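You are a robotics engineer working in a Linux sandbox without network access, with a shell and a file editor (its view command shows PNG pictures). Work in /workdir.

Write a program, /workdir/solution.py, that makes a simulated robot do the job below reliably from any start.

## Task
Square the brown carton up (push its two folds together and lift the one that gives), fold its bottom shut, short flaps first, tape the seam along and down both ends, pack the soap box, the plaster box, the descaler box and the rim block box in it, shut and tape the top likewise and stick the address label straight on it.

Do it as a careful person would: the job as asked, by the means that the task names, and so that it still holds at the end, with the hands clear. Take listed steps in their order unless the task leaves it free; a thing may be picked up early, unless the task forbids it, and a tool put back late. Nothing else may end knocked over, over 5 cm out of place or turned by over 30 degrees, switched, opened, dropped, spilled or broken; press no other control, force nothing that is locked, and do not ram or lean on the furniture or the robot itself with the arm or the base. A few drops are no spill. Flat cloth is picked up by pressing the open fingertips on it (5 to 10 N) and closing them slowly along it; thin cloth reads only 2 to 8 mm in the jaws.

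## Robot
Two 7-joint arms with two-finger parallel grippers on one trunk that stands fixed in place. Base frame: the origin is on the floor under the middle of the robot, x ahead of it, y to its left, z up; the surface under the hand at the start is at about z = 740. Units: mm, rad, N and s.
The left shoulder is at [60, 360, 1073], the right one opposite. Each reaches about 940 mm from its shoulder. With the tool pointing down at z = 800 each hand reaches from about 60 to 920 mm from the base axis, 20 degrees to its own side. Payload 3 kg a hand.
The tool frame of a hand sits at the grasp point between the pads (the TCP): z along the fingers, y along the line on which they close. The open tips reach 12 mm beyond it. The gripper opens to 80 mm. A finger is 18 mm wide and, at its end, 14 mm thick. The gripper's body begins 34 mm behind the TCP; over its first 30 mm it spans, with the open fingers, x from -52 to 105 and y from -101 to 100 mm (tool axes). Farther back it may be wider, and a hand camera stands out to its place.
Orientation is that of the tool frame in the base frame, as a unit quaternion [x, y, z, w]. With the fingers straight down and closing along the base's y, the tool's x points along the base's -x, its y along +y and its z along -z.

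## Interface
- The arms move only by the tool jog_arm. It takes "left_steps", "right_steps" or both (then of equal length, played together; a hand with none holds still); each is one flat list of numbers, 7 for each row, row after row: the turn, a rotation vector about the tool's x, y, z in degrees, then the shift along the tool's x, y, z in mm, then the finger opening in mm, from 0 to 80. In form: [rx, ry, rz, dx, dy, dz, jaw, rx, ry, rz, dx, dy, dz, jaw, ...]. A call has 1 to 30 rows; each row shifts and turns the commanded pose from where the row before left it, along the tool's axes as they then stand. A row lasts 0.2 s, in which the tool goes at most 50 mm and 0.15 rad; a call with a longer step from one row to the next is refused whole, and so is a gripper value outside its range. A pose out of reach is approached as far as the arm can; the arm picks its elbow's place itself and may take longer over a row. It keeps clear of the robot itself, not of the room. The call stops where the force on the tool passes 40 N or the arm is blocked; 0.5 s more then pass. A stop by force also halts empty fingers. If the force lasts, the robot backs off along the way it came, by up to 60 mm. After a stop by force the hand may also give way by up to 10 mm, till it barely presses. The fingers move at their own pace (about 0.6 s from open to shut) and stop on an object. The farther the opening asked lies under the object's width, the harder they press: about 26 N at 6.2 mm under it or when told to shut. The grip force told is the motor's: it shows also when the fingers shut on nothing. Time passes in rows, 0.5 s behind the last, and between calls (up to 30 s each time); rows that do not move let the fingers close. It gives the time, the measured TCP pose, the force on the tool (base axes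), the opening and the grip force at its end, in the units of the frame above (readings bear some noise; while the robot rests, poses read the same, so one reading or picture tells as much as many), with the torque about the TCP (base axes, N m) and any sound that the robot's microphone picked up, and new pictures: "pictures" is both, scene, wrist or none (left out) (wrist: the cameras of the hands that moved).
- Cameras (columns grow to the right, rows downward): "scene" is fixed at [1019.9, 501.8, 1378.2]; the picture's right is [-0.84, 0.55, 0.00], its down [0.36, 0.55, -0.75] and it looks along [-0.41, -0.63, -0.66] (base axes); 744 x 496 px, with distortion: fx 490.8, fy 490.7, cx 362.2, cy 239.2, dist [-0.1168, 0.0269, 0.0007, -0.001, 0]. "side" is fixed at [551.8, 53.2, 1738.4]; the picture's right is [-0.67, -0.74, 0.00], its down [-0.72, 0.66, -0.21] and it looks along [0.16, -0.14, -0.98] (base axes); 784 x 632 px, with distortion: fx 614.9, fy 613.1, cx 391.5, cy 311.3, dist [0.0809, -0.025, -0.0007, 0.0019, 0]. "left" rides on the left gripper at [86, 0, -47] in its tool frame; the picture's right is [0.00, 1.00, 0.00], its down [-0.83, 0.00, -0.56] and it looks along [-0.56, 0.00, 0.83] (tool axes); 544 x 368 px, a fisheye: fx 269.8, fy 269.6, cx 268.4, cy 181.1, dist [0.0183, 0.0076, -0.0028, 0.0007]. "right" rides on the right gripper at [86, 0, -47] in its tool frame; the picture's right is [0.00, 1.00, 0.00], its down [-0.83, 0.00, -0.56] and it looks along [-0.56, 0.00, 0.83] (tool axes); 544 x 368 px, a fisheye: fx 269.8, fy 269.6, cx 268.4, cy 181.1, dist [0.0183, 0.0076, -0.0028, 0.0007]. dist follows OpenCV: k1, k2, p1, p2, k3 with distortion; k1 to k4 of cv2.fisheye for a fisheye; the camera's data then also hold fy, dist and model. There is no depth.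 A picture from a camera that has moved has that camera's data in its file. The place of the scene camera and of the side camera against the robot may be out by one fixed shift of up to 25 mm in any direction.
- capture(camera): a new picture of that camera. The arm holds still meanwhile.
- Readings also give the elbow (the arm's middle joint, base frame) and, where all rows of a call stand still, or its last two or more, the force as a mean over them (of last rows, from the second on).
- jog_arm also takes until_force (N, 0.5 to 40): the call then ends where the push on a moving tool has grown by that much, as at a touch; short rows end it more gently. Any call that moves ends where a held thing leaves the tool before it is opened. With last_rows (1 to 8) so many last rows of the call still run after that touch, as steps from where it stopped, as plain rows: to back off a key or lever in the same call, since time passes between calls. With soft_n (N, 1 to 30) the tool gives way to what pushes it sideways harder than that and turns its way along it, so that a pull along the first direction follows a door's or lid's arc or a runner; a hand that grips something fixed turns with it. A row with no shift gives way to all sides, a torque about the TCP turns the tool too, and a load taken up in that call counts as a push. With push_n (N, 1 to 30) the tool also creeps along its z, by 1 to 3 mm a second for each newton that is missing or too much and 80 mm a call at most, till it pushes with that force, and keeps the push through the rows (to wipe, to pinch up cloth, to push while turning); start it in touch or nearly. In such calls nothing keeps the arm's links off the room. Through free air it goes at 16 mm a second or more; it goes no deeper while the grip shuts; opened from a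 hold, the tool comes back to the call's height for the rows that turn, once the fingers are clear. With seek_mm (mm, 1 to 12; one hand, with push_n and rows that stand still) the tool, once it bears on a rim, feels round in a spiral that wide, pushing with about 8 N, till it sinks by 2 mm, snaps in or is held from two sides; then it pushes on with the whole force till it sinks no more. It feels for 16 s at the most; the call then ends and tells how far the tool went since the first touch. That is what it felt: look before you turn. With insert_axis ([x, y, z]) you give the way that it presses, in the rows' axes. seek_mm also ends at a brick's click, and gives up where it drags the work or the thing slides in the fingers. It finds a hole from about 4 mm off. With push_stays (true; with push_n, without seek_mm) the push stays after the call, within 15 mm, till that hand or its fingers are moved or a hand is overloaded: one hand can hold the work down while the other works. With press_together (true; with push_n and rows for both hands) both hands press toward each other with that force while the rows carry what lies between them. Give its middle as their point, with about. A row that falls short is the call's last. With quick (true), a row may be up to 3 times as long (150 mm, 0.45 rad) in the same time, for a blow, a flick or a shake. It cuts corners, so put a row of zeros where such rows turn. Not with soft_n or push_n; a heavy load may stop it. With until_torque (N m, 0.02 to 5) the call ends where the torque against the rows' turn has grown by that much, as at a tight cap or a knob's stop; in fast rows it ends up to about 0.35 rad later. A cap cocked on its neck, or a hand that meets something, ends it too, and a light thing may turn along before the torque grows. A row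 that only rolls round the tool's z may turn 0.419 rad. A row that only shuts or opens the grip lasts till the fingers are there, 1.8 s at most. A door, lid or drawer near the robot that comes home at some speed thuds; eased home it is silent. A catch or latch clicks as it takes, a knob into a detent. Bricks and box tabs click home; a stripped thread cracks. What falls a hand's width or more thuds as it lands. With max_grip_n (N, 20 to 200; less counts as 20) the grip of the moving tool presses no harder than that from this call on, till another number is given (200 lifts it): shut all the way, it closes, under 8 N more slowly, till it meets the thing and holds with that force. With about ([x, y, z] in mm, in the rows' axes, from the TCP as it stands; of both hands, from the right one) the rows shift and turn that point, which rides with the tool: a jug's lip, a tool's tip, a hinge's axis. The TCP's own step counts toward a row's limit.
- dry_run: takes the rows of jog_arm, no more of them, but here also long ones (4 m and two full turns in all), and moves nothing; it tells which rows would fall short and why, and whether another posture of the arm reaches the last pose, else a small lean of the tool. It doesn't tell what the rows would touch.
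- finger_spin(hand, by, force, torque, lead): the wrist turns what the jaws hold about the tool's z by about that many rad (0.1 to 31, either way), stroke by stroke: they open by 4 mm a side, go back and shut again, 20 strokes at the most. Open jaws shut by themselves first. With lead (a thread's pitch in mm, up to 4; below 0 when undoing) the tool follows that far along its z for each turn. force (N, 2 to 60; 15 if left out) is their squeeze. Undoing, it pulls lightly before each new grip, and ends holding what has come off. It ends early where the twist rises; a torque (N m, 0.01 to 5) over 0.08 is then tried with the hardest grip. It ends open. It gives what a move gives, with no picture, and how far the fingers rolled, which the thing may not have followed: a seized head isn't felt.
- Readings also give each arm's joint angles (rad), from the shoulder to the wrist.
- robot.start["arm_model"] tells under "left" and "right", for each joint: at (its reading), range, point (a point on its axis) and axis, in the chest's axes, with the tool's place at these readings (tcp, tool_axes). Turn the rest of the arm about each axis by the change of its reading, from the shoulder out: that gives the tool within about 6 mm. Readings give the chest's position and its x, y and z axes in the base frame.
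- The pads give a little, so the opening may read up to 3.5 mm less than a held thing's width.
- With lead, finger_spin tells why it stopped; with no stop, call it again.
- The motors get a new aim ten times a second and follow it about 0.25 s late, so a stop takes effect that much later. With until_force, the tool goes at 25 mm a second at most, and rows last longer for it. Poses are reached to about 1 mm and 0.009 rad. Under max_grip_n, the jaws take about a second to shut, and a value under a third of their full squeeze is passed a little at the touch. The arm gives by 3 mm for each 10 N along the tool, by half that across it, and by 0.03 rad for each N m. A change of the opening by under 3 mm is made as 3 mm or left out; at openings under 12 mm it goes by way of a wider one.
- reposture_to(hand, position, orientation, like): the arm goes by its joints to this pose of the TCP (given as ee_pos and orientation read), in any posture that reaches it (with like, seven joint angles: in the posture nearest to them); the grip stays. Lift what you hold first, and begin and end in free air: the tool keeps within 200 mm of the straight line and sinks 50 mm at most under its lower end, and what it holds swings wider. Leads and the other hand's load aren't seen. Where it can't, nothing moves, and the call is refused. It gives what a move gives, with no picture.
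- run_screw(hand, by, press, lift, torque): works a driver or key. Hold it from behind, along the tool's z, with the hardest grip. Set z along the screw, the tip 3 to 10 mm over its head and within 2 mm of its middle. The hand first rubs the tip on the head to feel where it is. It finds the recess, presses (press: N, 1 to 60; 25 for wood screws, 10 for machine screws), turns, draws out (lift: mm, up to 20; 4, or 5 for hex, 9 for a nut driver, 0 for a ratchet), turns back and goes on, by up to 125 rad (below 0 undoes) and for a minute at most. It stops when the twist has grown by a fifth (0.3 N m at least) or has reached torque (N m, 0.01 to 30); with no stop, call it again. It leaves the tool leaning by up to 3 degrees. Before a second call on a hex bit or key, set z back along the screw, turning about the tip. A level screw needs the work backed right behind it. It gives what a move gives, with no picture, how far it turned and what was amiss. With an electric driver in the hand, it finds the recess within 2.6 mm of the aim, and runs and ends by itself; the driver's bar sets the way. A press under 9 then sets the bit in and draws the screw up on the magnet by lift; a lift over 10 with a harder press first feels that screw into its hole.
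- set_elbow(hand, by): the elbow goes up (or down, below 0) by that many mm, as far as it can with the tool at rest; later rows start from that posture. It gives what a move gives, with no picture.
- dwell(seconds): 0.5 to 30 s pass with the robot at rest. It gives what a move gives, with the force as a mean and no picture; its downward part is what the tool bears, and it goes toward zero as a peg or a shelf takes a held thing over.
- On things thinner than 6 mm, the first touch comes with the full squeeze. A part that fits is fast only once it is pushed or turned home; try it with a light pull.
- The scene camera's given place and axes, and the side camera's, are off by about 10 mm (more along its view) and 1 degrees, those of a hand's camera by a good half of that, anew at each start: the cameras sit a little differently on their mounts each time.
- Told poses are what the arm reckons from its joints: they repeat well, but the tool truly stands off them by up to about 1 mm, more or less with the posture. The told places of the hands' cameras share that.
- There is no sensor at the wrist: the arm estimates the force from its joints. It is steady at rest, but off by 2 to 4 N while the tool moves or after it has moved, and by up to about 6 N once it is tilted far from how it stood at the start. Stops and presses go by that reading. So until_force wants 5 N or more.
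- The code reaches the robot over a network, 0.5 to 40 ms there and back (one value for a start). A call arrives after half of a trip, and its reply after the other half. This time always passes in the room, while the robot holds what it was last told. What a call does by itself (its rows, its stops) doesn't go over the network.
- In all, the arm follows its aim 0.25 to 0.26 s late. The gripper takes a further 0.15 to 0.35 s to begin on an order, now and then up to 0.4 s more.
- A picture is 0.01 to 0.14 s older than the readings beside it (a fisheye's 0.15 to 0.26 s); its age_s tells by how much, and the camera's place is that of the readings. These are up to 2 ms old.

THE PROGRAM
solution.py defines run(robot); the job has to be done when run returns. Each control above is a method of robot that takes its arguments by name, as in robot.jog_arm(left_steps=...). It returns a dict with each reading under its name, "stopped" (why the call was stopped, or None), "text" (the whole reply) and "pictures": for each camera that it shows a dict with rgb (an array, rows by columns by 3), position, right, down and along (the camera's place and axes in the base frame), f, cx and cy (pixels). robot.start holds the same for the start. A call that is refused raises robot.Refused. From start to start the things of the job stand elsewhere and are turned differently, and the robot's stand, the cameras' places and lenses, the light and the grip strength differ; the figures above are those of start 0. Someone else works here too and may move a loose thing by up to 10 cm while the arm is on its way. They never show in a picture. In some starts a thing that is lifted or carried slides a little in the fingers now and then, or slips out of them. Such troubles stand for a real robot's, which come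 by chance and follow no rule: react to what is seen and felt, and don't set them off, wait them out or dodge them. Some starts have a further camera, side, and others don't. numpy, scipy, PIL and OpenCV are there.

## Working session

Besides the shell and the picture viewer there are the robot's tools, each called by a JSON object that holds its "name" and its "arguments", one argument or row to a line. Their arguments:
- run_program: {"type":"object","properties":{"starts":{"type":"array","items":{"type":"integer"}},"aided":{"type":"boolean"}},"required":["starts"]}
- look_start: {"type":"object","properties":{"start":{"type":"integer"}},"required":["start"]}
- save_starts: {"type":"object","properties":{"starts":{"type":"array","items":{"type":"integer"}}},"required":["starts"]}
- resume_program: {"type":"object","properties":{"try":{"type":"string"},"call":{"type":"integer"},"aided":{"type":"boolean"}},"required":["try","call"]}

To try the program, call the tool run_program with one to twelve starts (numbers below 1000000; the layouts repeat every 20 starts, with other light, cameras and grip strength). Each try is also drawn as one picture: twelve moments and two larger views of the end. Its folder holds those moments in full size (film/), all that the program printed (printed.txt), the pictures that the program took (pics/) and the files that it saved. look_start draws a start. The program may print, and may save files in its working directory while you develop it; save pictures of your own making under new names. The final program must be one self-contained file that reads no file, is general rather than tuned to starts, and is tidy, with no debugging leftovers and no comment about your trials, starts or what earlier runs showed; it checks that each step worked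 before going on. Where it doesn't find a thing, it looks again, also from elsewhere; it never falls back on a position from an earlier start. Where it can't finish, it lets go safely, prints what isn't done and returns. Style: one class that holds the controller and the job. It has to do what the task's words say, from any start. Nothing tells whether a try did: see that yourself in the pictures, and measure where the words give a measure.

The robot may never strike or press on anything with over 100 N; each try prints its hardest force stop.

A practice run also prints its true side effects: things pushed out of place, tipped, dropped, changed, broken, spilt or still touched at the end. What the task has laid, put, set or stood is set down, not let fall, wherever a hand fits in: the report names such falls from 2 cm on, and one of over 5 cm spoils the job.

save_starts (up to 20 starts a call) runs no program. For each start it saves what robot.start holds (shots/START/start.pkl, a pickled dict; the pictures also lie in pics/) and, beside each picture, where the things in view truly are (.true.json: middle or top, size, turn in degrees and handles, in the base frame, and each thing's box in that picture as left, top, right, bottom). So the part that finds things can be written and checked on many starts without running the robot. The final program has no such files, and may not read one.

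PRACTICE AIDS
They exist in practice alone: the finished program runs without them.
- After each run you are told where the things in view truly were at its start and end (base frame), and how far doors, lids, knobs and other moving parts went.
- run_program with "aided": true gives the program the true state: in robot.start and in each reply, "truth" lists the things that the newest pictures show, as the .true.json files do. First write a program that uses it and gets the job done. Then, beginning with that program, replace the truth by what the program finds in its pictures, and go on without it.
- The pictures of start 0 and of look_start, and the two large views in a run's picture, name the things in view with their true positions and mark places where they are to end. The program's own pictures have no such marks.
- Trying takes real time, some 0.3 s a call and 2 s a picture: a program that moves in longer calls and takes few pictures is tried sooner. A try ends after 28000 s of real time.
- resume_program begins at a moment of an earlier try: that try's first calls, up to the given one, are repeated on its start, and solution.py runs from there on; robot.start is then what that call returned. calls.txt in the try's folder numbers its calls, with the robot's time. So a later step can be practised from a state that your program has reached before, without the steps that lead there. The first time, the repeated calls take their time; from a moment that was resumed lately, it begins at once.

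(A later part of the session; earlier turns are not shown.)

View /workdir/runs/124_start305/film.png

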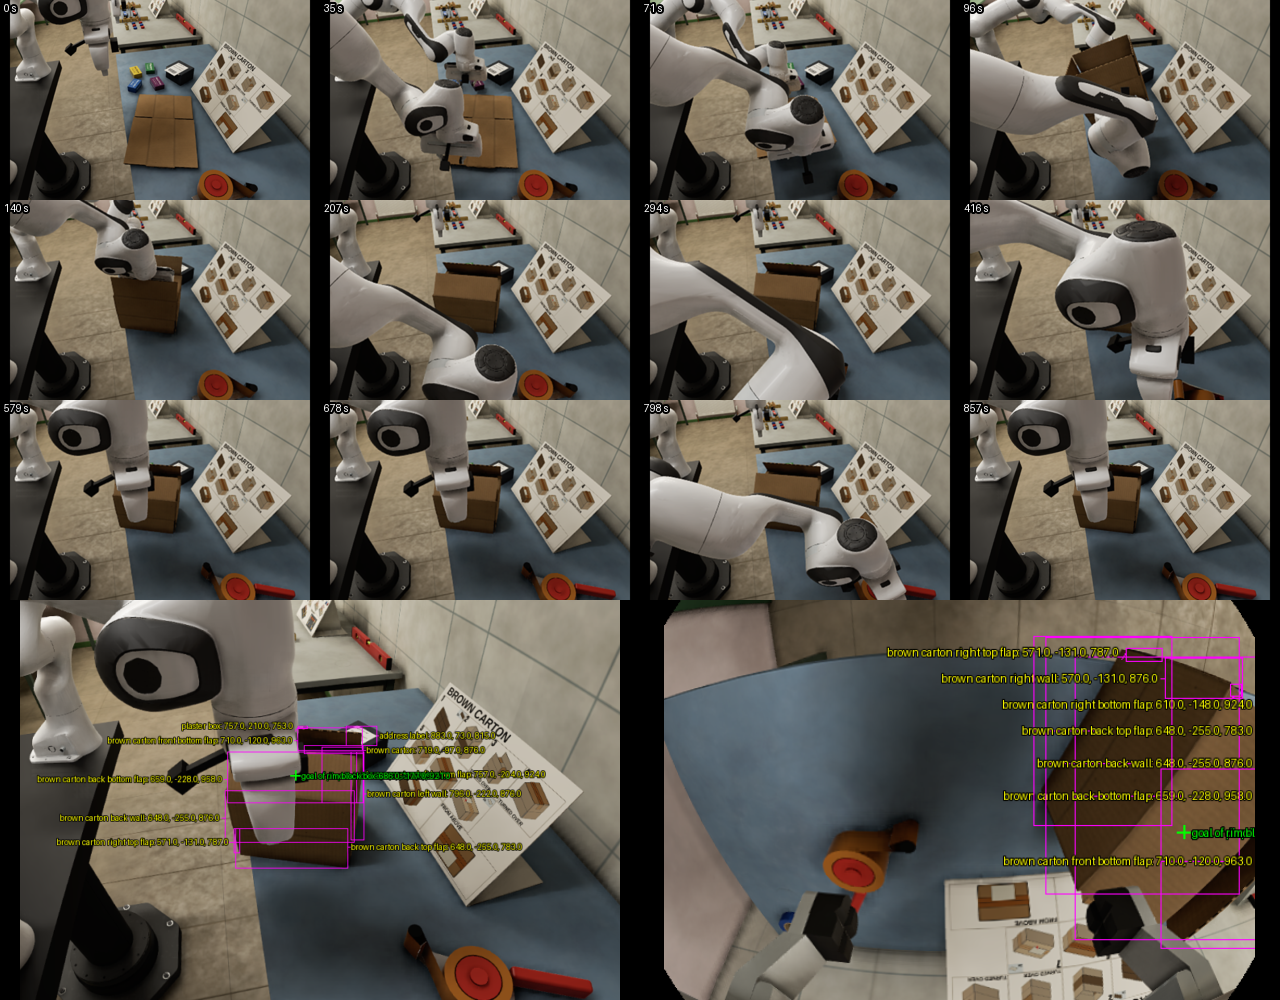

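```bash
cd /workdir && wc -l src/*.py && cat src/f_tape.py
```

```text
  133 src/a_geom.py
  339 src/b_vision.py
  232 src/c_motion.py
  152 src/d_square.py
  148 src/e_flaps.py
  361 src/f_tape.py
  195 src/g_pack.py
   57 src/h_label.py
   66 src/z_run.py
 1683 total

    # ------------------------------------------------------------ taping

    def find_gun(self):
        """The place and the parts of the tape gun, whichever way up it lies; if need be it is looked for further."""
        views = []
        for places in (((600, -480, 270, -20, -10), (660, -560, 250, 20, -10)),
                       ((740, -440, 360, 15, 5), (720, -620, 300, -30, 15))):
            for x, y, height, yaw, pitch in places:
                self.move(right=looking(x, y, self.table + height, yaw, pitch))
                views += self.look('right')
            found = []
            for (height, turn), back in product(GUN_STANCES, (0, 180)):
                model = resting_gun(self.table, height, turn)
                guess = spot(views, 'red', (128, 24), self.table + height + 11, (520, 1080, -940, -140))
                if guess is not None:
                    place, _ = fit(model, guess - (0, 0, back), (12, 12, 8), views, GUN_COLOUR)
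                    found.append((*judge(model, place, views, GUN_COLOUR), place, model(place)))
            _, share, place, parts = max(found, key=lambda entry: entry[0], default=(0, 0, None, None))
            self.note('gun', [100 * entry[1] for entry in found], *([place, parts[0][2][2]] if found else []))
            if share > 0.4:
                return place, parts
        raise RuntimeError('the tape gun is not to be seen')

    def relay_gun(self, pinch, facing):
        """Lift the gun by its butt until it hangs with its top facing this way, turn it and lay it down properly."""
        def laying(angle):
            butt = nose + 297 * (cos(angle) * Z - sin(angle) * ahead) + GUN_HEIGHT * sin(angle) * Z
            return butt, rot(np.cross(ahead, Z), min(45, 0.7 * (90 - angle))) @ hands[-1]

        nose, ahead, (x, y, _) = vec(780, -480, self.table), rot(Z, 60) @ X, -pinch[1][:, 0]
        yaws = np.linspace(math.degrees(math.atan2(y, x)), 60 - 180 * (facing @ pinch[1][:, 0] > 0), 4)
        hands = [rot(Z, yaw) @ DOWN for yaw in yaws]
        self.move(right=moved(pinch, 200 * Z))
        self.let_down('right', moved(pinch, 45 * Z))
        self.trim('right')
        self.let_down('right', pinch)
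        try:
            if not self.shut('right', 23, 200):
                raise RuntimeError('the butt of the tape gun is not between the fingers')
            self.move(right=[(pinch[0] + 60 * Z,), ((3 * pinch[0] + nose) / 4 + 210 * Z,)]
                      + [(nose + 330 * Z, axes) for axes in hands] + [moved(laying(0), 30 * Z)], step=15, turn=5)
            self.move(right=[laying(angle) for angle in range(10, 91, 10)], step=12)
        finally:
            self.wait('right', 3, 60)
        self.move(right=moved(self.aim['right'], 200 * Z))

    def ready_gun(self):
        """The place of the tape gun; one that has fallen is first tipped flat, drawn nearer or turned as it needs."""
        around = standing_model(self.rim, self.lower_flaps)(self.carton) + [(TABLE, (self.table - 20) * Z, np.eye(3))]
        for _ in range(5):
            place, parts = self.find_gun()
            (_, handle, axes), (_, roll, _) = parts[:2]
            if axes[2, 2] > 0.5 and abs(wrap(place[2])) < 100 and arm_room('right', self.over_gun(place, 0), around) > 5:
                return place
            pinches = ((handle - 52 * axes[:, 0], rot(Z, yaw) @ rot(X, side) @ rot(Y, lean) @ DOWN, 60)
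                       for side, lean in product((0, -15, 15), (0, -15, 15, -30, 30))
                       for yaw in sorted(wrap(place[2] + vec(0, 180)), key=abs) if -160 < yaw < 140)
            if abs(axes[2, 2]) < 0.5:
                way, top = -axes[:, 2], roll + 53.5 * Z
                self.stroke('right', top + 17 * way, tipping(way, top[2] - self.table), around)
            elif pinch := next((pose for pose in pinches if arm_room('right', pose, around + parts) > 5), None):
                self.relay_gun(pinch, axes[2, 2] * axes[:, 0])
            else:
                shifts = [vec(-20, min(-480 - roll[1], 0), 0), vec(720, -600, roll[2]) - roll]
                self.stroke('right', roll + vec(-15, 0, 24), shifts, around)
            self.rest('right')
        raise RuntimeError('the tape gun does not come to lie ready')

    def holding_gun(self, position, axes, jaw=0):
        """The right hand's pose that has the tape gun here."""
        offset, turn = self.gun_hold
        return position - axes @ turn.T @ offset, axes @ turn.T, jaw

    def over_gun(self, place, up, jaw=0):
        return self.holding_gun(vec(*place[:2], self.table + GUN_HEIGHT + up), rot(Z, place[2]), jaw)

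    def take_gun(self):
        """Take the tape gun by its handle, leaning so that its butt comes to rest under the camera."""
        self.gun_hold = GUN_HAND.T @ -GUN_GRASP, GUN_HAND.T
        place = self.ready_gun()
        self.move(right=self.over_gun(place, 75, 60))
        self.trim('right')
        close, share = fit(resting_gun(self.table, *GUN_STANCES[0]), place, (8, 8, 3), self.look('right'), GUN_COLOUR)
        if share < 0.5 or norm((close - place) * (0.5, 1, 1)) > 6:
            raise RuntimeError('the tape gun is no longer there')
        self.move(right=[self.over_gun(place, 45, 44), self.over_gun(place, 0, 44)], step=15, max_grip_n=200)
        if self.gun_place is None:
            self.gun_place = place
        if not self.shut('right', 23, 200):
            raise RuntimeError('the tape gun is not between the fingers')
        self.move(right=self.over_gun(place, 50), step=15)
        gun_truth(self)

    def raising_gun(self):
        """Poses that turn the gun from lying flat to the way it works, low over the free end of the table."""
        _, along, left = self.place()
        flat, start = rot(Z, self.gun_place[2]), self.gun_place[:2]
        twist = to_rotvec(flat.T @ frame(-left, cos(55) * along - sin(55) * Z))
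        poses = []
        for part in np.linspace(0, 1, 6):
            axes = flat @ from_rotvec(part * twist)
            height = self.table + 50 - edge_points(gun_parts(0 * Z, axes))[:, 2].min()
            poses.append(self.holding_gun(vec(*start + part * ((650, -570) - start), height), axes))
        return poses

    def rolling(self, x, z, tilt, side=0):
        """The right hand's pose that has the gun's roller here on the carton, its handle raised by tilt."""
        centre, along, left = self.place()
        axes = frame(-left, cos(tilt) * along - sin(tilt) * Z)
        return self.holding_gun(centre + x * along + side * left + z * Z - axes @ ROLLER, axes)

    def roller(self):
        """Where the gun's roller is: along the carton, to its left and over its rim."""
        (position, axes, _), (offset, turn) = self.pose('right'), self.gun_hold
        return (position + axes @ (offset + turn @ ROLLER) - self.place()[0]) @ rot(Z, self.carton[2])

    def roll(self, *path, step=4):
        """Take the roller through these places, and tell what was heard meanwhile."""
        self.heard = []
        self.move(right=[self.rolling(*point) for point in path], step=step, turn=3 if step < 10 else 5)
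        return ' '.join(self.heard)

    def measure_gun(self):
        """Hold the gun over the seam and see from the near end how it lies in the fingers."""
        def held(p):
            axes = tool_axes @ turn @ from_rotvec(np.radians(p[3:]))
            return position + axes @ (turn.T @ offset + p[:3]), axes

        centre, along, left = self.place()
        self.move(right=self.raising_gun(), step=25, turn=5)
        self.roll((110, 110, 55, -130), (140, 95, 80), step=35)
        self.move((centre - 110 * along + 190 * Z, rot(left, -50) @ frame(-Z, -along), 80))
        views = self.look('left')
        (position, tool_axes, _), (offset, turn) = self.pose('right'), self.gun_hold
        found, share = fit(lambda p: gun_parts(*held(p)), np.zeros(6), (12, 1, 6, 1, 7, 2), views, GUN_COLOUR)
        if share < 0.5:
            raise RuntimeError('the tape gun is not in the hand as it should be')
        origin, axes = held(found)
        self.gun_hold = tool_axes.T @ (origin - position), tool_axes.T @ axes
        self.gun_width = self.pose('right')[2]
        gun_truth(self)
        return views

    def bear_down(self, idle):
        """Press the left fingers on the flaps until these are shut and the carton cannot slide."""
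        for _ in range(3):
            position, axes, _ = self.pose('left')
            high = (position + axes @ vec(9, 0, TIP))[2] - self.rim - 2.2
            force = self.force('left')[2] - idle
            deeper = max(1.3 * high, (22 - force) / 2)
            if deeper < 1 or force > 27:
                return
            self.move(moved(self.aim['left'], -min(deeper, 6) * Z), step=3)

    def hold_flaps(self, views):
        """Press both long flaps shut with a left finger on each, and so drag the carton in reach of the gun."""
        def pose(shift, up, jaw, lean=15):
            centre, along, left = self.place()
            return touching(centre - 70 * along + shift * left + up * Z, rot(left, -lean) @ frame(-Z, -along), jaw, 9)

        self.move(pose(0, 130, 80))
        self.trim('left')
        self.locate(views + self.look('left'), 12, (12, 0, 12, 0))
        idle = self.force('left')[2]
        self.move([pose(*point) for point in riding_flaps(WIDTH / 2, self.carton[[4, 6]], -3)], step=8)
        self.bear_down(idle)
        self.carton[4:] = 90
        way = self.misplacement()[0]
        way = way * (abs(way) > 12) * self.place()[1]
        self.move(moved(self.aim['left'], way), step=3)
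        self.carton[:2] += way[:2] / 2
        self.locate(self.look('left'), 8 + norm(way) / 2, (3, 0, 3, 0), 0.2)
        position, axes, jaw = self.aim['left']
        tips, tilted = position + axes @ vec(9, 0, TIP), rot(axes[:, 1], -15) @ axes
        self.move(touching(tips, tilted, jaw, 9), turn=3)

    def sag(self):
        """How far the gun's nose has sunk and swung out with its handle held low, which levers the jaws apart."""
        return 9 * max(self.pose('right')[2] - self.gun_width, 0)

    def tap_wall(self, end, heights, tilt):
        """Tap the roller on an end wall at these heights, each time just deep enough to pull tape off the roll.

        Slow or deep pressing would only make the gun give way in the fingers, or slide the carton.
        Tells how deep the last tap went.
        """
        depth = 126
        for z in heights:
            for x in range(depth + 3, max(depth - 15, 104), -3):
                sag = self.sag() * (end < 0)
                out, on = ((end * reach + sag, z + sag, tilt) for reach in (156, x))
                self.roll(out, step=10)
                if 'rip' in self.roll(on, out, step=49):
                    depth = x
                    break
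            self.note('tap', end * x, z, sag, self.pose('right')[2], *self.heard)
        return x

    def start_tape(self):
        self.roll((160, 60, 90), (160, -44, 100), step=25)
        self.trim('right')
        self.tap_wall(1, (-44, -29, -10), 98)

    def end_tape(self):
        """Take the tape down the near wall, and tilt the blade into it."""
        self.roll((-135, 25, 40), (-156, 25, 34), step=10)
        depth = min(self.tap_wall(-1, (-8, -25, -40), 27), 122)
        x, z = self.sag() - vec(depth, 36)
        self.roll((x - 18, z, 27), (x, z, 27))
        for tilt in (35, 45, 55):
            if 'snap' in self.roll((x, z, tilt)):
                break
        self.roll((-160, -40, 50), (-190, -20, 55), step=8)

    def feel_top(self, x, tilt):
        """Let the roller down on the seam, and allow for how far the gun has crept out of the fingers."""
        self.roll((150, 45, 90), (x, 45, tilt), step=10)
        idle = self.force('right')[2]
        self.move(right=self.rolling(x, 0, tilt), step=2, until_force=8)
        self.wait('right', 2)
        pressing = self.force('right')[2] - idle
        creep = self.pose('right')[0][2] + pressing / 2.5 - self.rolling(x, BOARD + 12, tilt)[0][2]
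        self.note('creep', creep, pressing)
        offset, turn = self.gun_hold
        self.gun_hold = offset + creep * turn[:, 0], turn

    def tape_seam(self):
        """Lay tape up the far end, along the seam and down the near end, and cut it."""
        def holder(x, y, up):
            return touching(centre + x * along + y * left + up * Z, rot(along, -45) @ frame(-Z, left), 80, 9)

        self.hold_flaps(self.measure_gun())
        centre, along, left = self.place()
        self.start_tape()
        self.feel_top(107, 80)
        self.roll((107, 9, 80), (-5, 8, 80), step=6)

        # The flaps are held by tape now, so the left hand makes way and only keeps the carton still.
        self.move(moved(self.aim['left'], 25 * Z), step=5)
        self.move([moved(self.aim['left'], 35 * Z - 40 * along + 30 * left),
                   (centre - 120 * along + 170 * left + 90 * Z, rot(along, -30) @ frame(-Z, left - along), 80),
                   holder(-30, 80, 45), holder(-30, 48, 15)])
        self.trim('left')
        idle = self.force('left')[2]
        self.move(holder(-30, 48, -5), step=3)
        self.bear_down(idle)
        self.roll((-60, 4, 62), (-112, -2, 46), (-124, 0, 44), step=6)
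        self.end_tape()
        self.taped = True
        self.move(moved(self.aim['left'], 80 * Z))
        gun_truth(self)

    def return_gun(self):
        place, (x, side, _) = self.gun_place, self.roller()
        if side > -150:
            self.roll((1.05 * x, 95, 75, side - 30), (np.clip(x, -120, 100), 110, 80, -200), step=25)
        if self.aim['right'][1][2, 2] > -0.5:
            self.move(right=self.raising_gun()[::-1], step=25, turn=5)
        self.move(right=[self.over_gun(place, 50), self.over_gun(place, 25)], step=25, turn=5)
        self.move(right=self.over_gun(place, 0), step=4)
        self.wait('right', 3, 44)
        self.gun_place = None
        self.move(right=self.over_gun(place, 150, 44), step=25)
        self.rest(*HANDS)

    def bare_length(self, views):
        """How much of the tape's way, along the seam and down both ends, has the hue of the card beside it."""
        centre, along, left = self.place()
        ways = [(end * along, centre + end * (LENGTH / 2 + BOARD) * along - np.outer(range(12, 48, 2), Z))
                for end in (1, -1)] + [(Z, centre + BOARD * Z + np.outer(range(-108, 109, 2), along))]
        across = np.outer((-14, -10, -6, 6, 10, 14, -52, -46, -40, 40, 46, 52), left)
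        bare = 0
        for normal, points in ways:
            contrast = np.zeros(len(points))
            for view in views:
                pixels = project(view, points[:, None] + across)
                hues = lookup(view.colours, pixels)[..., :2]
                change = np.linalg.norm(np.median(hues[:, :6], axis=1) - np.median(hues[:, 6:], axis=1), axis=1)
                shown = lookup(view.free, pixels).all(axis=1) & ((view.origin - points) @ normal > 0)
                contrast = np.maximum(contrast, shown * change)
            self.note('contrast', 100 * contrast[::1 if len(points) < 30 else 8])
            bare += 2 * int((contrast < 0.07).sum())
        return bare

    def check_tape(self):
        centre, along, left = self.place()
        self.move((centre - 150 * along + 20 * left + 90 * Z, rot(left, -10) @ frame(-Z, -along), 80))
        views = self.look('left')
        self.rest('left')
        self.locate(views, 20, (0, 0, 0, 0), 0.2)
        centre, along, left = self.place()
        beside = centre + 60 * along - 200 * left + 150 * Z, frame(-Z, -left), 80
        beyond = centre + 150 * along - 50 * left + 80 * Z, rot(along, 20) @ frame(-Z, along - 0.6 * left), 80
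        self.move(right=[beside, beyond])
        views += self.look('right')
        self.move(right=beside)
        self.rest('right')
        self.locate(views, 15, (0, 0, 0, 0))
        self.taped = self.bare_length(views) <= 4
        if not self.taped:
            raise RuntimeError('the tape does not cover the seam and both ends')

    def tape(self):
        if not self.taped:
            self.straighten()
            self.take_gun()
            self.tape_seam()
            self.return_gun()
        self.check_tape()

    def tidy_gun(self):
        """Put the tape gun back in its place if it slipped from the fingers on its way there."""
        if self.gun_place is not None:
            self.take_gun()
            self.return_gun()

    # ------------------------------------------------------------ turning the carton over

    def quarter_turn(self, start, heading, end, last_heading, leans):
        """Take the carton between the hands at start, tip it away from the robot and set it down at end."""
        def clamp(point, axes, depth):
            along, left, _ = axes.T
            return [touching(point + side * (88.5 - depth) * left,
                             frame(sin(lean) * along - side * cos(lean) * left, -along), 50, 9 if lean else 0)
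                    for side, lean in zip((1, -1), leans)]

        def carried(part):
            point = start + part * (end - start)
            point[2] = self.table + 16 + (vec(start[2], end[2]) - self.table) @ (cos(90 * part), sin(90 * part))
            return clamp(point, rot(Z, heading + part * (last_heading - heading)) @ rot(Y, 90 * part), 5)

        first, last = rot(Z, heading), rot(Z, last_heading) @ rot(Y, 90)
        if self.aim['left'][1][2, 2] < -0.9:
            self.move_both([clamp(start + 120 * Z, first, -70), clamp(start + 20 * Z, first, -30)], step=25)
        self.move(*clamp(start, first, -12), step=25)
        self.trim(*HANDS)
        self.move(*clamp(start, first, 5), step=3)
        self.note('clamp', (self.force('left') - self.force('right')) @ first[:, 1])
        if (self.force('left') - self.force('right')) @ first[:, 1] < 8:
            raise RuntimeError('the carton is not between the hands')
        self.move_both([carried(part) for part in np.linspace(0, 1, 10)], step=20, turn=6)
        self.move(*clamp(end, last, 5), step=4)
        self.move(*clamp(end, last, -25), step=6)

    def turn_over(self):
        """Stand the carton on its taped bottom, by two quarter turns."""
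        centre, along, _ = self.place()
        table = self.table
        self.quarter_turn(vec(*centre[:2], table + 143) - 50 * along, self.carton[2], vec(645, -165, table + 173.5), 0,
                          (20, 0))
        goal, heading = vec(636, -146, table + 85), -19
        self.quarter_turn(vec(606.5, -165, table + 150), 0, goal + 26.5 * rot(Z, heading) @ X, heading, (20, 10))
        out = rot(Z, heading) @ Y
        self.move(moved(self.aim['left'], 35 * out + 180 * Z), moved(self.aim['right'], -35 * out + 180 * Z))
        self.rim, self.lower_flaps = table + HEIGHT + 1, 90
        self.carton = vec(*goal[:2], heading, 90, 0, 0, 0, 0)
        self.rest(*HANDS)
        self.review()
        if self.carton[4:].max() > 25:
            raise RuntimeError('the carton does not stand open')
```

```bash
cd /workdir && cat src/c_motion.py && cat src/g_pack.py
```

```text
def touching(point, axes, jaw, corner=0.0):
    """The pose that brings the finger tips, at this offset along the tool's x, to a point."""
    return point - axes @ vec(corner, 0, TIP), axes, jaw


def pressing(point, axes):
    """The pose that brings the lowest edge of the shut fingers to a point."""
    return touching(point - axes @ (vec(9, 14, 0) * np.sign(np.round(-axes[2], 1))), axes, 0)


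def looking(x, y, z, yaw=0, pitch=0, roll=0):
    return vec(x, y, z), rot(Z, yaw) @ rot(Y, -pitch) @ rot(X, roll) @ DOWN, 80


def tipping(way, height):
    """How the top of a thing this high moves, near its front edge, while it tips over this way."""
    top = height * Z - 7 * way
    return [rot(np.cross(Z, way), angle) @ top - top for angle in (12, 24, 36, 48)]


def leanings(leans, ways, spins):
    """Hands that point down, leaning by these angles toward these headings and spun about the vertical."""
    return [rot(Z, way) @ rot(Y, -lean) @ rot(Z, spin - way) @ DOWN for lean, way, spin in product(leans, ways, spins)]


def arm_room(hand, pose, others):
    """How much an arm has to spare at a pose, in reach and in room beside these other parts."""
    position, axes, jaw = pose
    places = ((PALM, (0, 0, -69)), (CAMERA, (28, 0, -74)), (WRIST, (0, 0, -170)),
              (FINGER, (0, jaw / 2 + 8, -11)), (FINGER, (0, -jaw / 2 - 8, -11)))
    parts = [(shape, position + axes @ offset, axes) for shape, offset in places]
    flange = position - 207 * axes[:, 2]
    link = frame(axes[:, 2], flange - SHOULDER[hand])
    joint = flange - 88 * link[:, 0]
    parts.append((FOREARM, joint + 30 * link[:, 1], link @ rot(X, 90)))
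    return min(WRIST_REACH - norm(joint - SHOULDER[hand]), gap(parts, others))


def riding_flaps(half, rest, last):
    """Shift, height and opening of a hand whose fingers take two opposite flaps down without sliding.

    The flaps' folds are at -half and half, and they stand at the angles rest.
    """
    tracks = []
    for start in rest:
        radius = min(FLAP - 1, (half - 40 + BOARD * cos(start)) / sin(start))
        angles = np.radians(np.linspace(90, min(start, 89), 20))
        sines, cosines = np.sin(angles), np.cos(angles)
        tracks.append((radius * cosines + BOARD * sines, radius * sines - BOARD * cosines))
    top = max(heights[-1] for heights, _ in tracks)
    for height in np.linspace(top + 12, last, int(top / 4) + 5):
        first, second = (np.interp(height + 2, *track) for track in tracks)
        yield (first - second) / 2, height, float(np.clip(2 * half - first - second, 22, 80))


TIP = 12
SHOULDER, WRIST_REACH = {'left': vec(60, 360, 1073), 'right': vec(60, -360, 1073)}, 706
WORK_PLACE = vec(680, -183, -19)
LEANING = {'left': leanings((15, 25), range(0, -121, -15), range(-150, 31, 15)),
           'right': leanings((15, 30, 42), (0, -25, 25, -50, 50), (0, -45, 45, -90, 90, -135, 135))}
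HOME = {'left': vec(600, 90, 320), 'right': vec(600, -420, 320)}
POSTURE = {'left': (0.35, 0.2, 0.15, 1.9, 0, 1, 0.5), 'right': (-0.05, 0.2, -0.05, 1.9, 0, 1, -0.1)}
RIGHT_ELBOW_OUT = -0.7, 0.25, 0.65, 1.95, 0.7, 1, -0.1


class CartonJob:
    """The two arms, their cameras and the steps of the job; a step that fails raises RuntimeError."""

    def __init__(self, robot):
        self.robot = robot
        self.reply = robot.start
        self.aim = {hand: self.pose(hand) for hand in HANDS}
        self.mount = {hand: np.zeros(6) for hand in HANDS}
        self.ground = {}
        self.heard = []
        self.table = 740.0
        self.lying = None
        self.carton = None
        self.rim = None
        self.lower_flaps = 0
        self.gun_place = None
        self.gun_hold = None
        self.gun_width = None
        self.taped = False
        self.label = None
        self.taken_from = None
        self.carried = None
        self.packed = {}

    # ------------------------------------------------------------ moving

    def pose(self, hand):
        axes = Rotation.from_quat(self.reply[hand + '_orientation']).as_matrix()
        return vec(*self.reply[hand + '_ee_pos']), axes, float(np.clip(self.reply[hand + '_gripper_width'], 0, 80))

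    def force(self, hand):
        return vec(*self.reply[hand + '_ft_force'])

    def move(self, left=None, right=None, step=40, turn=7.5, **options):
        """Take the hands through poses together, by at most step and turn a row.

        What a pose leaves out stays as it is.  Tells whether the end was reached; only a move with
        until_force may stop early.
        """
        routes = {hand: route if isinstance(route, list) else [route]
                  for hand, route in zip(HANDS, (left, right)) if route is not None}
        paths = {hand: [self.aim[hand]] for hand in routes}
        for leg in range(max(map(len, routes.values()))):
            legs = {}
            for hand, route in routes.items():
                start, given = paths[hand][-1], route[min(leg, len(route) - 1)]
                end = [old if new is None else new for old, new in zip(start, (*given, None, None, None))]
                legs[hand] = start, end[0] - start[0], to_rotvec(start[1].T @ end[1]), end[2]
            count = math.ceil(max(max(norm(shift) / step, math.degrees(norm(twist)) / turn, 1)
                                  for _, shift, twist, _ in legs.values()) - 1e-6)
            for hand, (start, shift, twist, jaw) in legs.items():
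                paths[hand] += [(start[0] + part * shift, start[1] @ from_rotvec(part * twist), jaw)
                                for part in np.arange(1, count + 1) / count]
        rows = len(next(iter(paths.values()))) - 1
        return all(self.play({hand: path[first:first + 31] for hand, path in paths.items()}, options)
                   for first in range(0, rows, 30))

    def play(self, paths, options):
        steps = {}
        for hand, path in paths.items():
            rows = [np.r_[np.degrees(to_rotvec(a[1].T @ b[1])), a[1].T @ (b[0] - a[0]), b[2]]
                    for a, b in zip(path, path[1:])]
            steps[hand + '_steps'] = np.concatenate(rows).tolist()
        self.reply = self.robot.jog_arm(**steps, **options)
        text, stopped = self.reply['text'], self.reply['stopped']
        self.heard += [line for line in text.splitlines() if line.startswith('heard')]
        short = re.search(r'out of reach.*?row (\d+).*?short by ([\d.]+) mm and ([\d.]+) rad', text)
        for hand, path in paths.items():
            self.aim[hand] = (*self.pose(hand)[:2], path[-1][2]) if short or stopped else path[-1]
        if stopped and 'until_force' not in options:
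            raise RuntimeError(stopped)
        if short and (float(short[2]) > 10 or float(short[3]) > 0.08):
            raise RuntimeError('a pose was out of reach')
        left_over = {hand: path[int(short[1]) + 1:] for hand, path in paths.items()} if short and not stopped else {}
        return self.move(**left_over, **options) if any(left_over.values()) else not stopped

    def wait(self, hand, rows, jaw=None, **options):
        self.move(**{hand: [(None, None, jaw)] * rows}, **options)

    def shut(self, hand, width, newtons):
        """Shut a hand gently on a thing of this width, and tell whether that is then between the fingers."""
        for jaw in (width + 5, width + 1.5, 0):
            if not self.move(**{hand: [(None, None, jaw)] * 5}, until_force=40, max_grip_n=newtons):
                self.wait(hand, 5, jaw)
        return abs(self.pose(hand)[2] - width + 1) < 5

    def holds(self, hand):
        return self.aim[hand][2] == 0 and self.pose(hand)[2] > 10

    def trim(self, *hands):
        """In free air: let the next move make up for how far these hands stand off their aim."""
        for hand in hands:
            (position, axes, _), (aimed, aimed_axes, jaw) = self.pose(hand), self.aim[hand]
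            twist = from_rotvec(0.7 * to_rotvec(aimed_axes.T @ axes))
            self.aim[hand] = aimed + 0.8 * (position - aimed), aimed_axes @ twist, jaw

    def let_down(self, hand, route):
        """Take a hand slowly into a narrow place."""
        if not self.move(**{hand: route}, step=5, until_force=14):
            raise RuntimeError('the %s hand stopped on its way down' % hand)

    def stroke(self, hand, point, shifts, others):
        """Press the shut fingers on a point of a thing's top and take that through these shifts.

        The hand leans so as to keep clear of the other parts.
        """
        def room(pose):
            return min(20, *(arm_room(hand, moved(pose, shift), others) for shift in [0, *shifts]))

        pose = max((pressing(point, axes) for axes in LEANING[hand]), key=room)
        self.note('leaning', room(pose), pose[1][:, 2], pose[1][:, 0])
        self.move(**{hand: [moved(pose, 200 * Z)] * 5}, max_grip_n=200)
        self.let_down(hand, moved(pose, 65 * Z))
        self.trim(hand)
        self.let_down(hand, moved(pose, 10 * Z))
        self.move(**{hand: moved(pose, -8 * Z)}, step=2, until_force=6)
        touch = moved(self.aim[hand], -Z)
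        self.move(**{hand: [touch] + [moved(touch, shift) for shift in shifts]}, step=5)
        self.move(**{hand: [moved(self.aim[hand], height * Z) for height in (20, 220)]})

    def repose(self, hand, posture):
        """In free air: bring an arm's joints near this posture, while its hand stays where it is."""
        position, axes, jaw = self.aim[hand]
        if np.abs(vec(*self.reply[hand + '_joint angles']) - posture).max() > 0.4:
            self.reply = self.robot.reposture_to(hand=hand, position=position.tolist(), like=list(posture),
                                                 orientation=Rotation.from_matrix(axes).as_quat().tolist())
            self.aim[hand] = (*self.pose(hand)[:2], jaw)

    def rest(self, *hands):
        """Bring hands, which must have a free way, to their places over the table, with the elbows up."""
        poses = {hand: (HOME[hand] + self.table * Z, DOWN, 80) for hand in hands}
        self.move(**poses)
        for hand in hands:
            self.repose(hand, POSTURE[hand])
        self.trim(*hands)

    # ------------------------------------------------------------ seeing

    def look(self, *hands):
        self.move(**{hand: self.aim[hand] for hand in hands}, pictures='wrist')
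        views = [make_view(self.reply['pictures'][hand], self.pose(hand), self.mount[hand]) for hand in hands]
        for hand, view in zip(hands, views):
            if hand in self.ground:
                develop(view, self.ground[hand])
        return views

    def survey(self):
        """Look over the table from all sides, which tells how the cameras sit and how they show colours."""
        self.rest(*HANDS)
        views = {hand: [] for hand in HANDS}
        for left, right in (((560, 120, 1000, 0, 0), (560, -400, 1000, 0, 0)),
                            ((640, 260, 980, -55, -5), (660, -200, 980, -55, -5)),
                            ((700, 130, 1010, 0, -28), (700, -400, 1010, 0, -28)),
                            ((640, 20, 980, 50, 0), (640, -560, 980, 55, 0)),
                            ((640, 100, 900, 0, 22), (660, -400, 900, 0, 22)),
                            ((600, 100, 960, -20, 0, -25), (620, -420, 960, 20, 0, 25))):
            self.move(looking(*left), looking(*right))
            for hand, view in zip(HANDS, self.look(*HANDS)):
                views[hand].append(view)
        for hand in HANDS:
            self.mount[hand], agreeing = find_mount(views[hand])
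            if agreeing < 60:
                raise RuntimeError('the pictures of the %s hand do not agree' % hand)
            self.ground[hand] = table_colour(views[hand], self.table)
        self.rest(*HANDS)

    # ------------------------------------------------------------ packing

    def find_level(self, views, colour, stances):
        """A thing that lies level in one of these ways (size, top): its x, y, heading and size, or None."""
        best, least = None, 0.45
        for size, top in stances:
            guess = spot(views, colour, size[:2], top, (520, 1030, -160, 460)) if least < 0.75 else None
            if guess is not None:
                found, share = fit(level_model(size, top - size[2] / 2), guess, (14, 14, 10), views, colour)
                if share > least:
                    best, least = np.r_[found, size], share + 0.05
        return best

    def look_round(self, name):
        """Find the label and the boxes that are not packed, looking further while the one named is missing."""
        things = {key: (colour, [(size, self.table + size[2]) for size in ((a, b, c), (a, c, b), (b, c, a))])
                  for key, (colour, (a, b, c)) in BOXES.items() if key not in self.packed}
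        things['label'] = 'white', [(LABEL, self.table + FEEDER_HEIGHT)]
        for places in (((700, 110, 0, -6), (690, 210, -35, -6)), ((600, 100, 0, -25), (740, 20, 30, -10)),
                       ((620, 300, 0, -20), (760, 240, -20, 0))):
            views = []
            for x, y, yaw, pitch in places:
                self.move(looking(x, y, self.table + 260, yaw, pitch))
                views += self.look('left')
            found = {key: self.find_level(views, *thing) for key, thing in things.items()}
            if found['label'] is not None and abs(wrap(found['label'][2], 180)) < 60:
                self.label = np.r_[found['label'][:2], wrap(found['label'][2], 180)]
            if found[name] is not None and self.label is not None:
                return {key: box for key, box in found.items() if key in BOXES and box is not None}
        raise RuntimeError('the %s is not to be seen' % name)

    def box_parts(self, box):
        return level_model(box[3:], self.table + box[5] / 2)(box)

    def obstacles(self, boxes):
        axes = rot(Z, self.label[2])
        parts = [(FEEDER, vec(*self.label[:2], self.table + FEEDER_HEIGHT / 2) + 14 * axes[:, 0], axes)]
        parts += standing_model(self.rim, self.lower_flaps)(self.carton)
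        return parts + [part for box in boxes for part in self.box_parts(box)]

    def over_box(self, box, up, jaw=None):
        """The left hand's pose for taking a box by its long sides, the camera to the left."""
        left = rot(Z, 90 + wrap(box[2] - 90, 180)) @ X
        axes = rot(np.cross(left, Z), -4) @ frame(-Z, left)
        return vec(*box[:2], self.table + box[5] - 5 + up), axes, box[4] + 20 if jaw is None else jaw

    def drag_box(self, box, others):
        """Press the shut fingers on a box and slide it to the nearest spot where it can be taken."""
        def free(shift, spare):
            places = [box + part * np.r_[shift, 0, 0, 0] for part in np.linspace(0, 1, 6)]
            if places[-1][0] < 630 or arm_room('left', self.over_box(places[-1], 0), others) < spare:
                return False
            gaps = [gap(self.box_parts(place), others) for place in places]
            return min(gaps) >= min(8, gaps[0])

        shifts = [reach * rot(Z, turn) @ X for reach in range(20, 200, 15) for turn in range(0, 360, 20)]
        shift = next((shift for spare in (14, 5) for shift in shifts if free(shift, spare)), None)
        if shift is None:
            raise RuntimeError('there is no room to take a box')
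        self.stroke('left', vec(*box[:2], self.table + box[5]), [shift], others)

    def topple_box(self, box, others):
        """Tip a box that has fallen on a side or an end flat again, to where it has more room."""
        def room(way):
            fallen = np.r_[box[:2] + way[:2] * (box[4] + box[5] + 20) / 2, box[2:4], box[5] + 20, box[4]]
            return min(15, fallen[0] - 600, gap(self.box_parts(fallen), others))

        way = max((rot(Z, 180 + wrap(box[2] + 90, 180) + turn) @ X for turn in (0, 180)), key=room)
        edge = vec(*box[:2], self.table + box[5]) + (box[4] / 2 - 7) * way
        self.stroke('left', edge, tipping(way, box[5]), others)

    def take_box(self, name):
        colour, size = BOXES[name]
        for _ in range(5):
            boxes = self.look_round(name)
            self.move((None, rot(Z, -45) @ DOWN))
            box = boxes.pop(name)
            others = self.obstacles(boxes.values())
            self.note('room', name, arm_room('left', self.over_box(box, 0), others))
            if box[5] > size[2]:
                self.topple_box(box, others)
            elif arm_room('left', self.over_box(box, 0), others) < 2:
                self.drag_box(box, others)
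            else:
                break
        else:
            raise RuntimeError('the %s does not come to lie clear' % name)
        self.move(self.over_box(box, 220))
        self.let_down('left', self.over_box(box, 65))
        self.trim('left')
        close, share = fit(level_model(size, self.table + size[2] / 2), box[:3], (8, 8, 5), self.look('left'), colour)
        if share < 0.45 or norm(close - box[:3]) > 8:
            raise RuntimeError('the %s is no longer there' % name)
        box[:3] = close
        self.let_down('left', self.over_box(box, 0))
        self.taken_from = self.over_box(box, 0)
        if not self.shut('left', size[1], 20):
            raise RuntimeError('the %s is not between the fingers' % name)
        self.move([self.over_box(box, 20, 0), self.over_box(box, 215, 0)], step=25)

    def inside(self, x, z, jaw, tilt=0, lean=4):
        """The left hand's pose in the open carton, with its body and its camera clear of the walls."""
        centre, along, left = self.place()
        return (vec(*centre[:2], self.table + z) + x * along - 27 * left,
                rot(left, tilt) @ rot(along, -lean) @ frame(-Z, left), jaw)

    def see_inside(self, name, floor, xs):
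        """How far along the carton a box lies on a floor of this height, near one of these places; else None."""
        colour, size = BOXES[name]
        self.move(self.inside(0, 235, 80), self.watching(), step=30)
        views = self.look(*HANDS)
        self.locate(views, 15)
        centre, along, left = self.place()
        model = level_model(size, self.table + floor + size[2] / 2)
        guesses = [(*(centre + x * along - 27 * left)[:2], self.carton[2] + 90) for x in xs]
        fits = [fit(model, guess, (12, 12, 10), views[:1], colour) for guess in guesses]
        found, share = max(fits, key=lambda entry: entry[1])
        self.note('packed', name, (vec(*found[:2], 0) - centre) @ np.column_stack([along, left]), share)
        return (vec(*found[:2], 0) - centre) @ along if share > 0.35 else None

    def watching(self):
        return looking(560, -400, self.table + 300, 45)

    def put_in(self, name, x, floor):
        """Set a box down in the carton, this far along it; one that has slipped in there is taken up again."""
        def lower(along, jaw):
            self.let_down('left', [self.inside(0, 150, jaw), self.inside(along, z + 22, jaw, tilt)])
            self.move(self.inside(along, z, jaw, tilt), step=3, until_force=10)
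            if self.pose('left')[0][2] > self.table + z + 9:
                raise RuntimeError('the hand does not go down to the place of the %s' % name)

        _, width, height = BOXES[name][1]
        tilt = 4 if x == 0 and floor + height < 47 else 0
        z = max(floor + height - 5, 42 - 130 * sin(tilt))
        fallen = self.see_inside(name, floor, (x - 20, x, x + 20)) if self.carried == name else None
        if fallen is None:
            self.move(right=self.watching())
            self.take_box(name)
            self.carried = name
        else:
            lower(np.clip(fallen, -18, 18), 76)
            if not self.shut('left', width, 20):
                raise RuntimeError('the %s is not between the fingers' % name)
            self.move([moved(self.aim['left'], 22 * Z), self.inside(0, 150, 0)], step=15)
        self.move(self.inside(0, 245, 0), step=25)
        self.locate(self.look('right'), 15)
        self.move(self.inside(0, 245, 0), step=15)
        lower(x, 0)
        self.wait('left', 4, width + 14)
        self.packed[name] = floor
        self.move([moved(self.aim['left'], 22 * Z), self.inside(0, 150, None), self.inside(0, 235, None)], step=20)

    def pack_at_end(self, name):
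        """Put a box in, then reach down behind it and spread the fingers, which slides it to the far end."""
        if name not in self.packed:
            self.put_in(name, 18, 2 * BOARD)
        for _ in range(3):
            x = self.see_inside(name, 2 * BOARD, (15, 40, 65, 90))
            if x is None:
                break
            if x > 72:
                return
            self.move([self.inside(0, 150, 0), self.inside(-23, 64, 0, 10, 6)], step=15, max_grip_n=200)
            if self.move(self.inside(-23, 43, 0, 10, 6), step=4, until_force=8):
                self.move([self.inside(-20, 43, 40, 10, 6), self.inside(-12, 45, 80, 5)]
                          + [self.inside(10, 45, 80)] * 2 + [self.inside(0, 50, 50)], step=4)
            self.move([self.inside(0, 150, None), self.inside(0, 235, None)], step=20)
        raise RuntimeError('the %s does not lie at the end of the carton' % name)

    def pack_on_pile(self, name):
        """Put a box on the pile in the middle, where the short flaps pass on both sides of it."""
        if name not in self.packed:
            self.put_in(name, 0, BOARD + sum(BOXES[below][1][2] for below in list(self.packed)[1:]))
        if self.see_inside(name, self.packed[name], (0,)) is None:
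            raise RuntimeError('the %s does not lie on the pile' % name)

    def slide_out(self):
        """Push the packed carton out by its near end, being too heavy to be slid that way by its sides."""
        def pushing(x, z):
            return touching(vec(*centre[:2], self.table + z) + (x - LENGTH / 2 - BOARD) * along - 10 * left,
                            frame(along - 0.6 * Z, -Z), 80, -9)

        centre, along, left = self.place()
        way = self.misplacement()[0]
        self.rest('right')
        if way > 8:
            self.move([self.inside(0, 270, 80), (vec(470, 60, self.table + 270), DOWN), pushing(-60, 200),
                       pushing(-25, 50)])
            self.move(pushing(way, 50), step=5)
            self.move([pushing(way - 30, 50), pushing(way - 70, 230)], step=20)
            self.carton[:2] += way * along[:2]
        self.rest('left')
        self.review()
        self.straighten()
```

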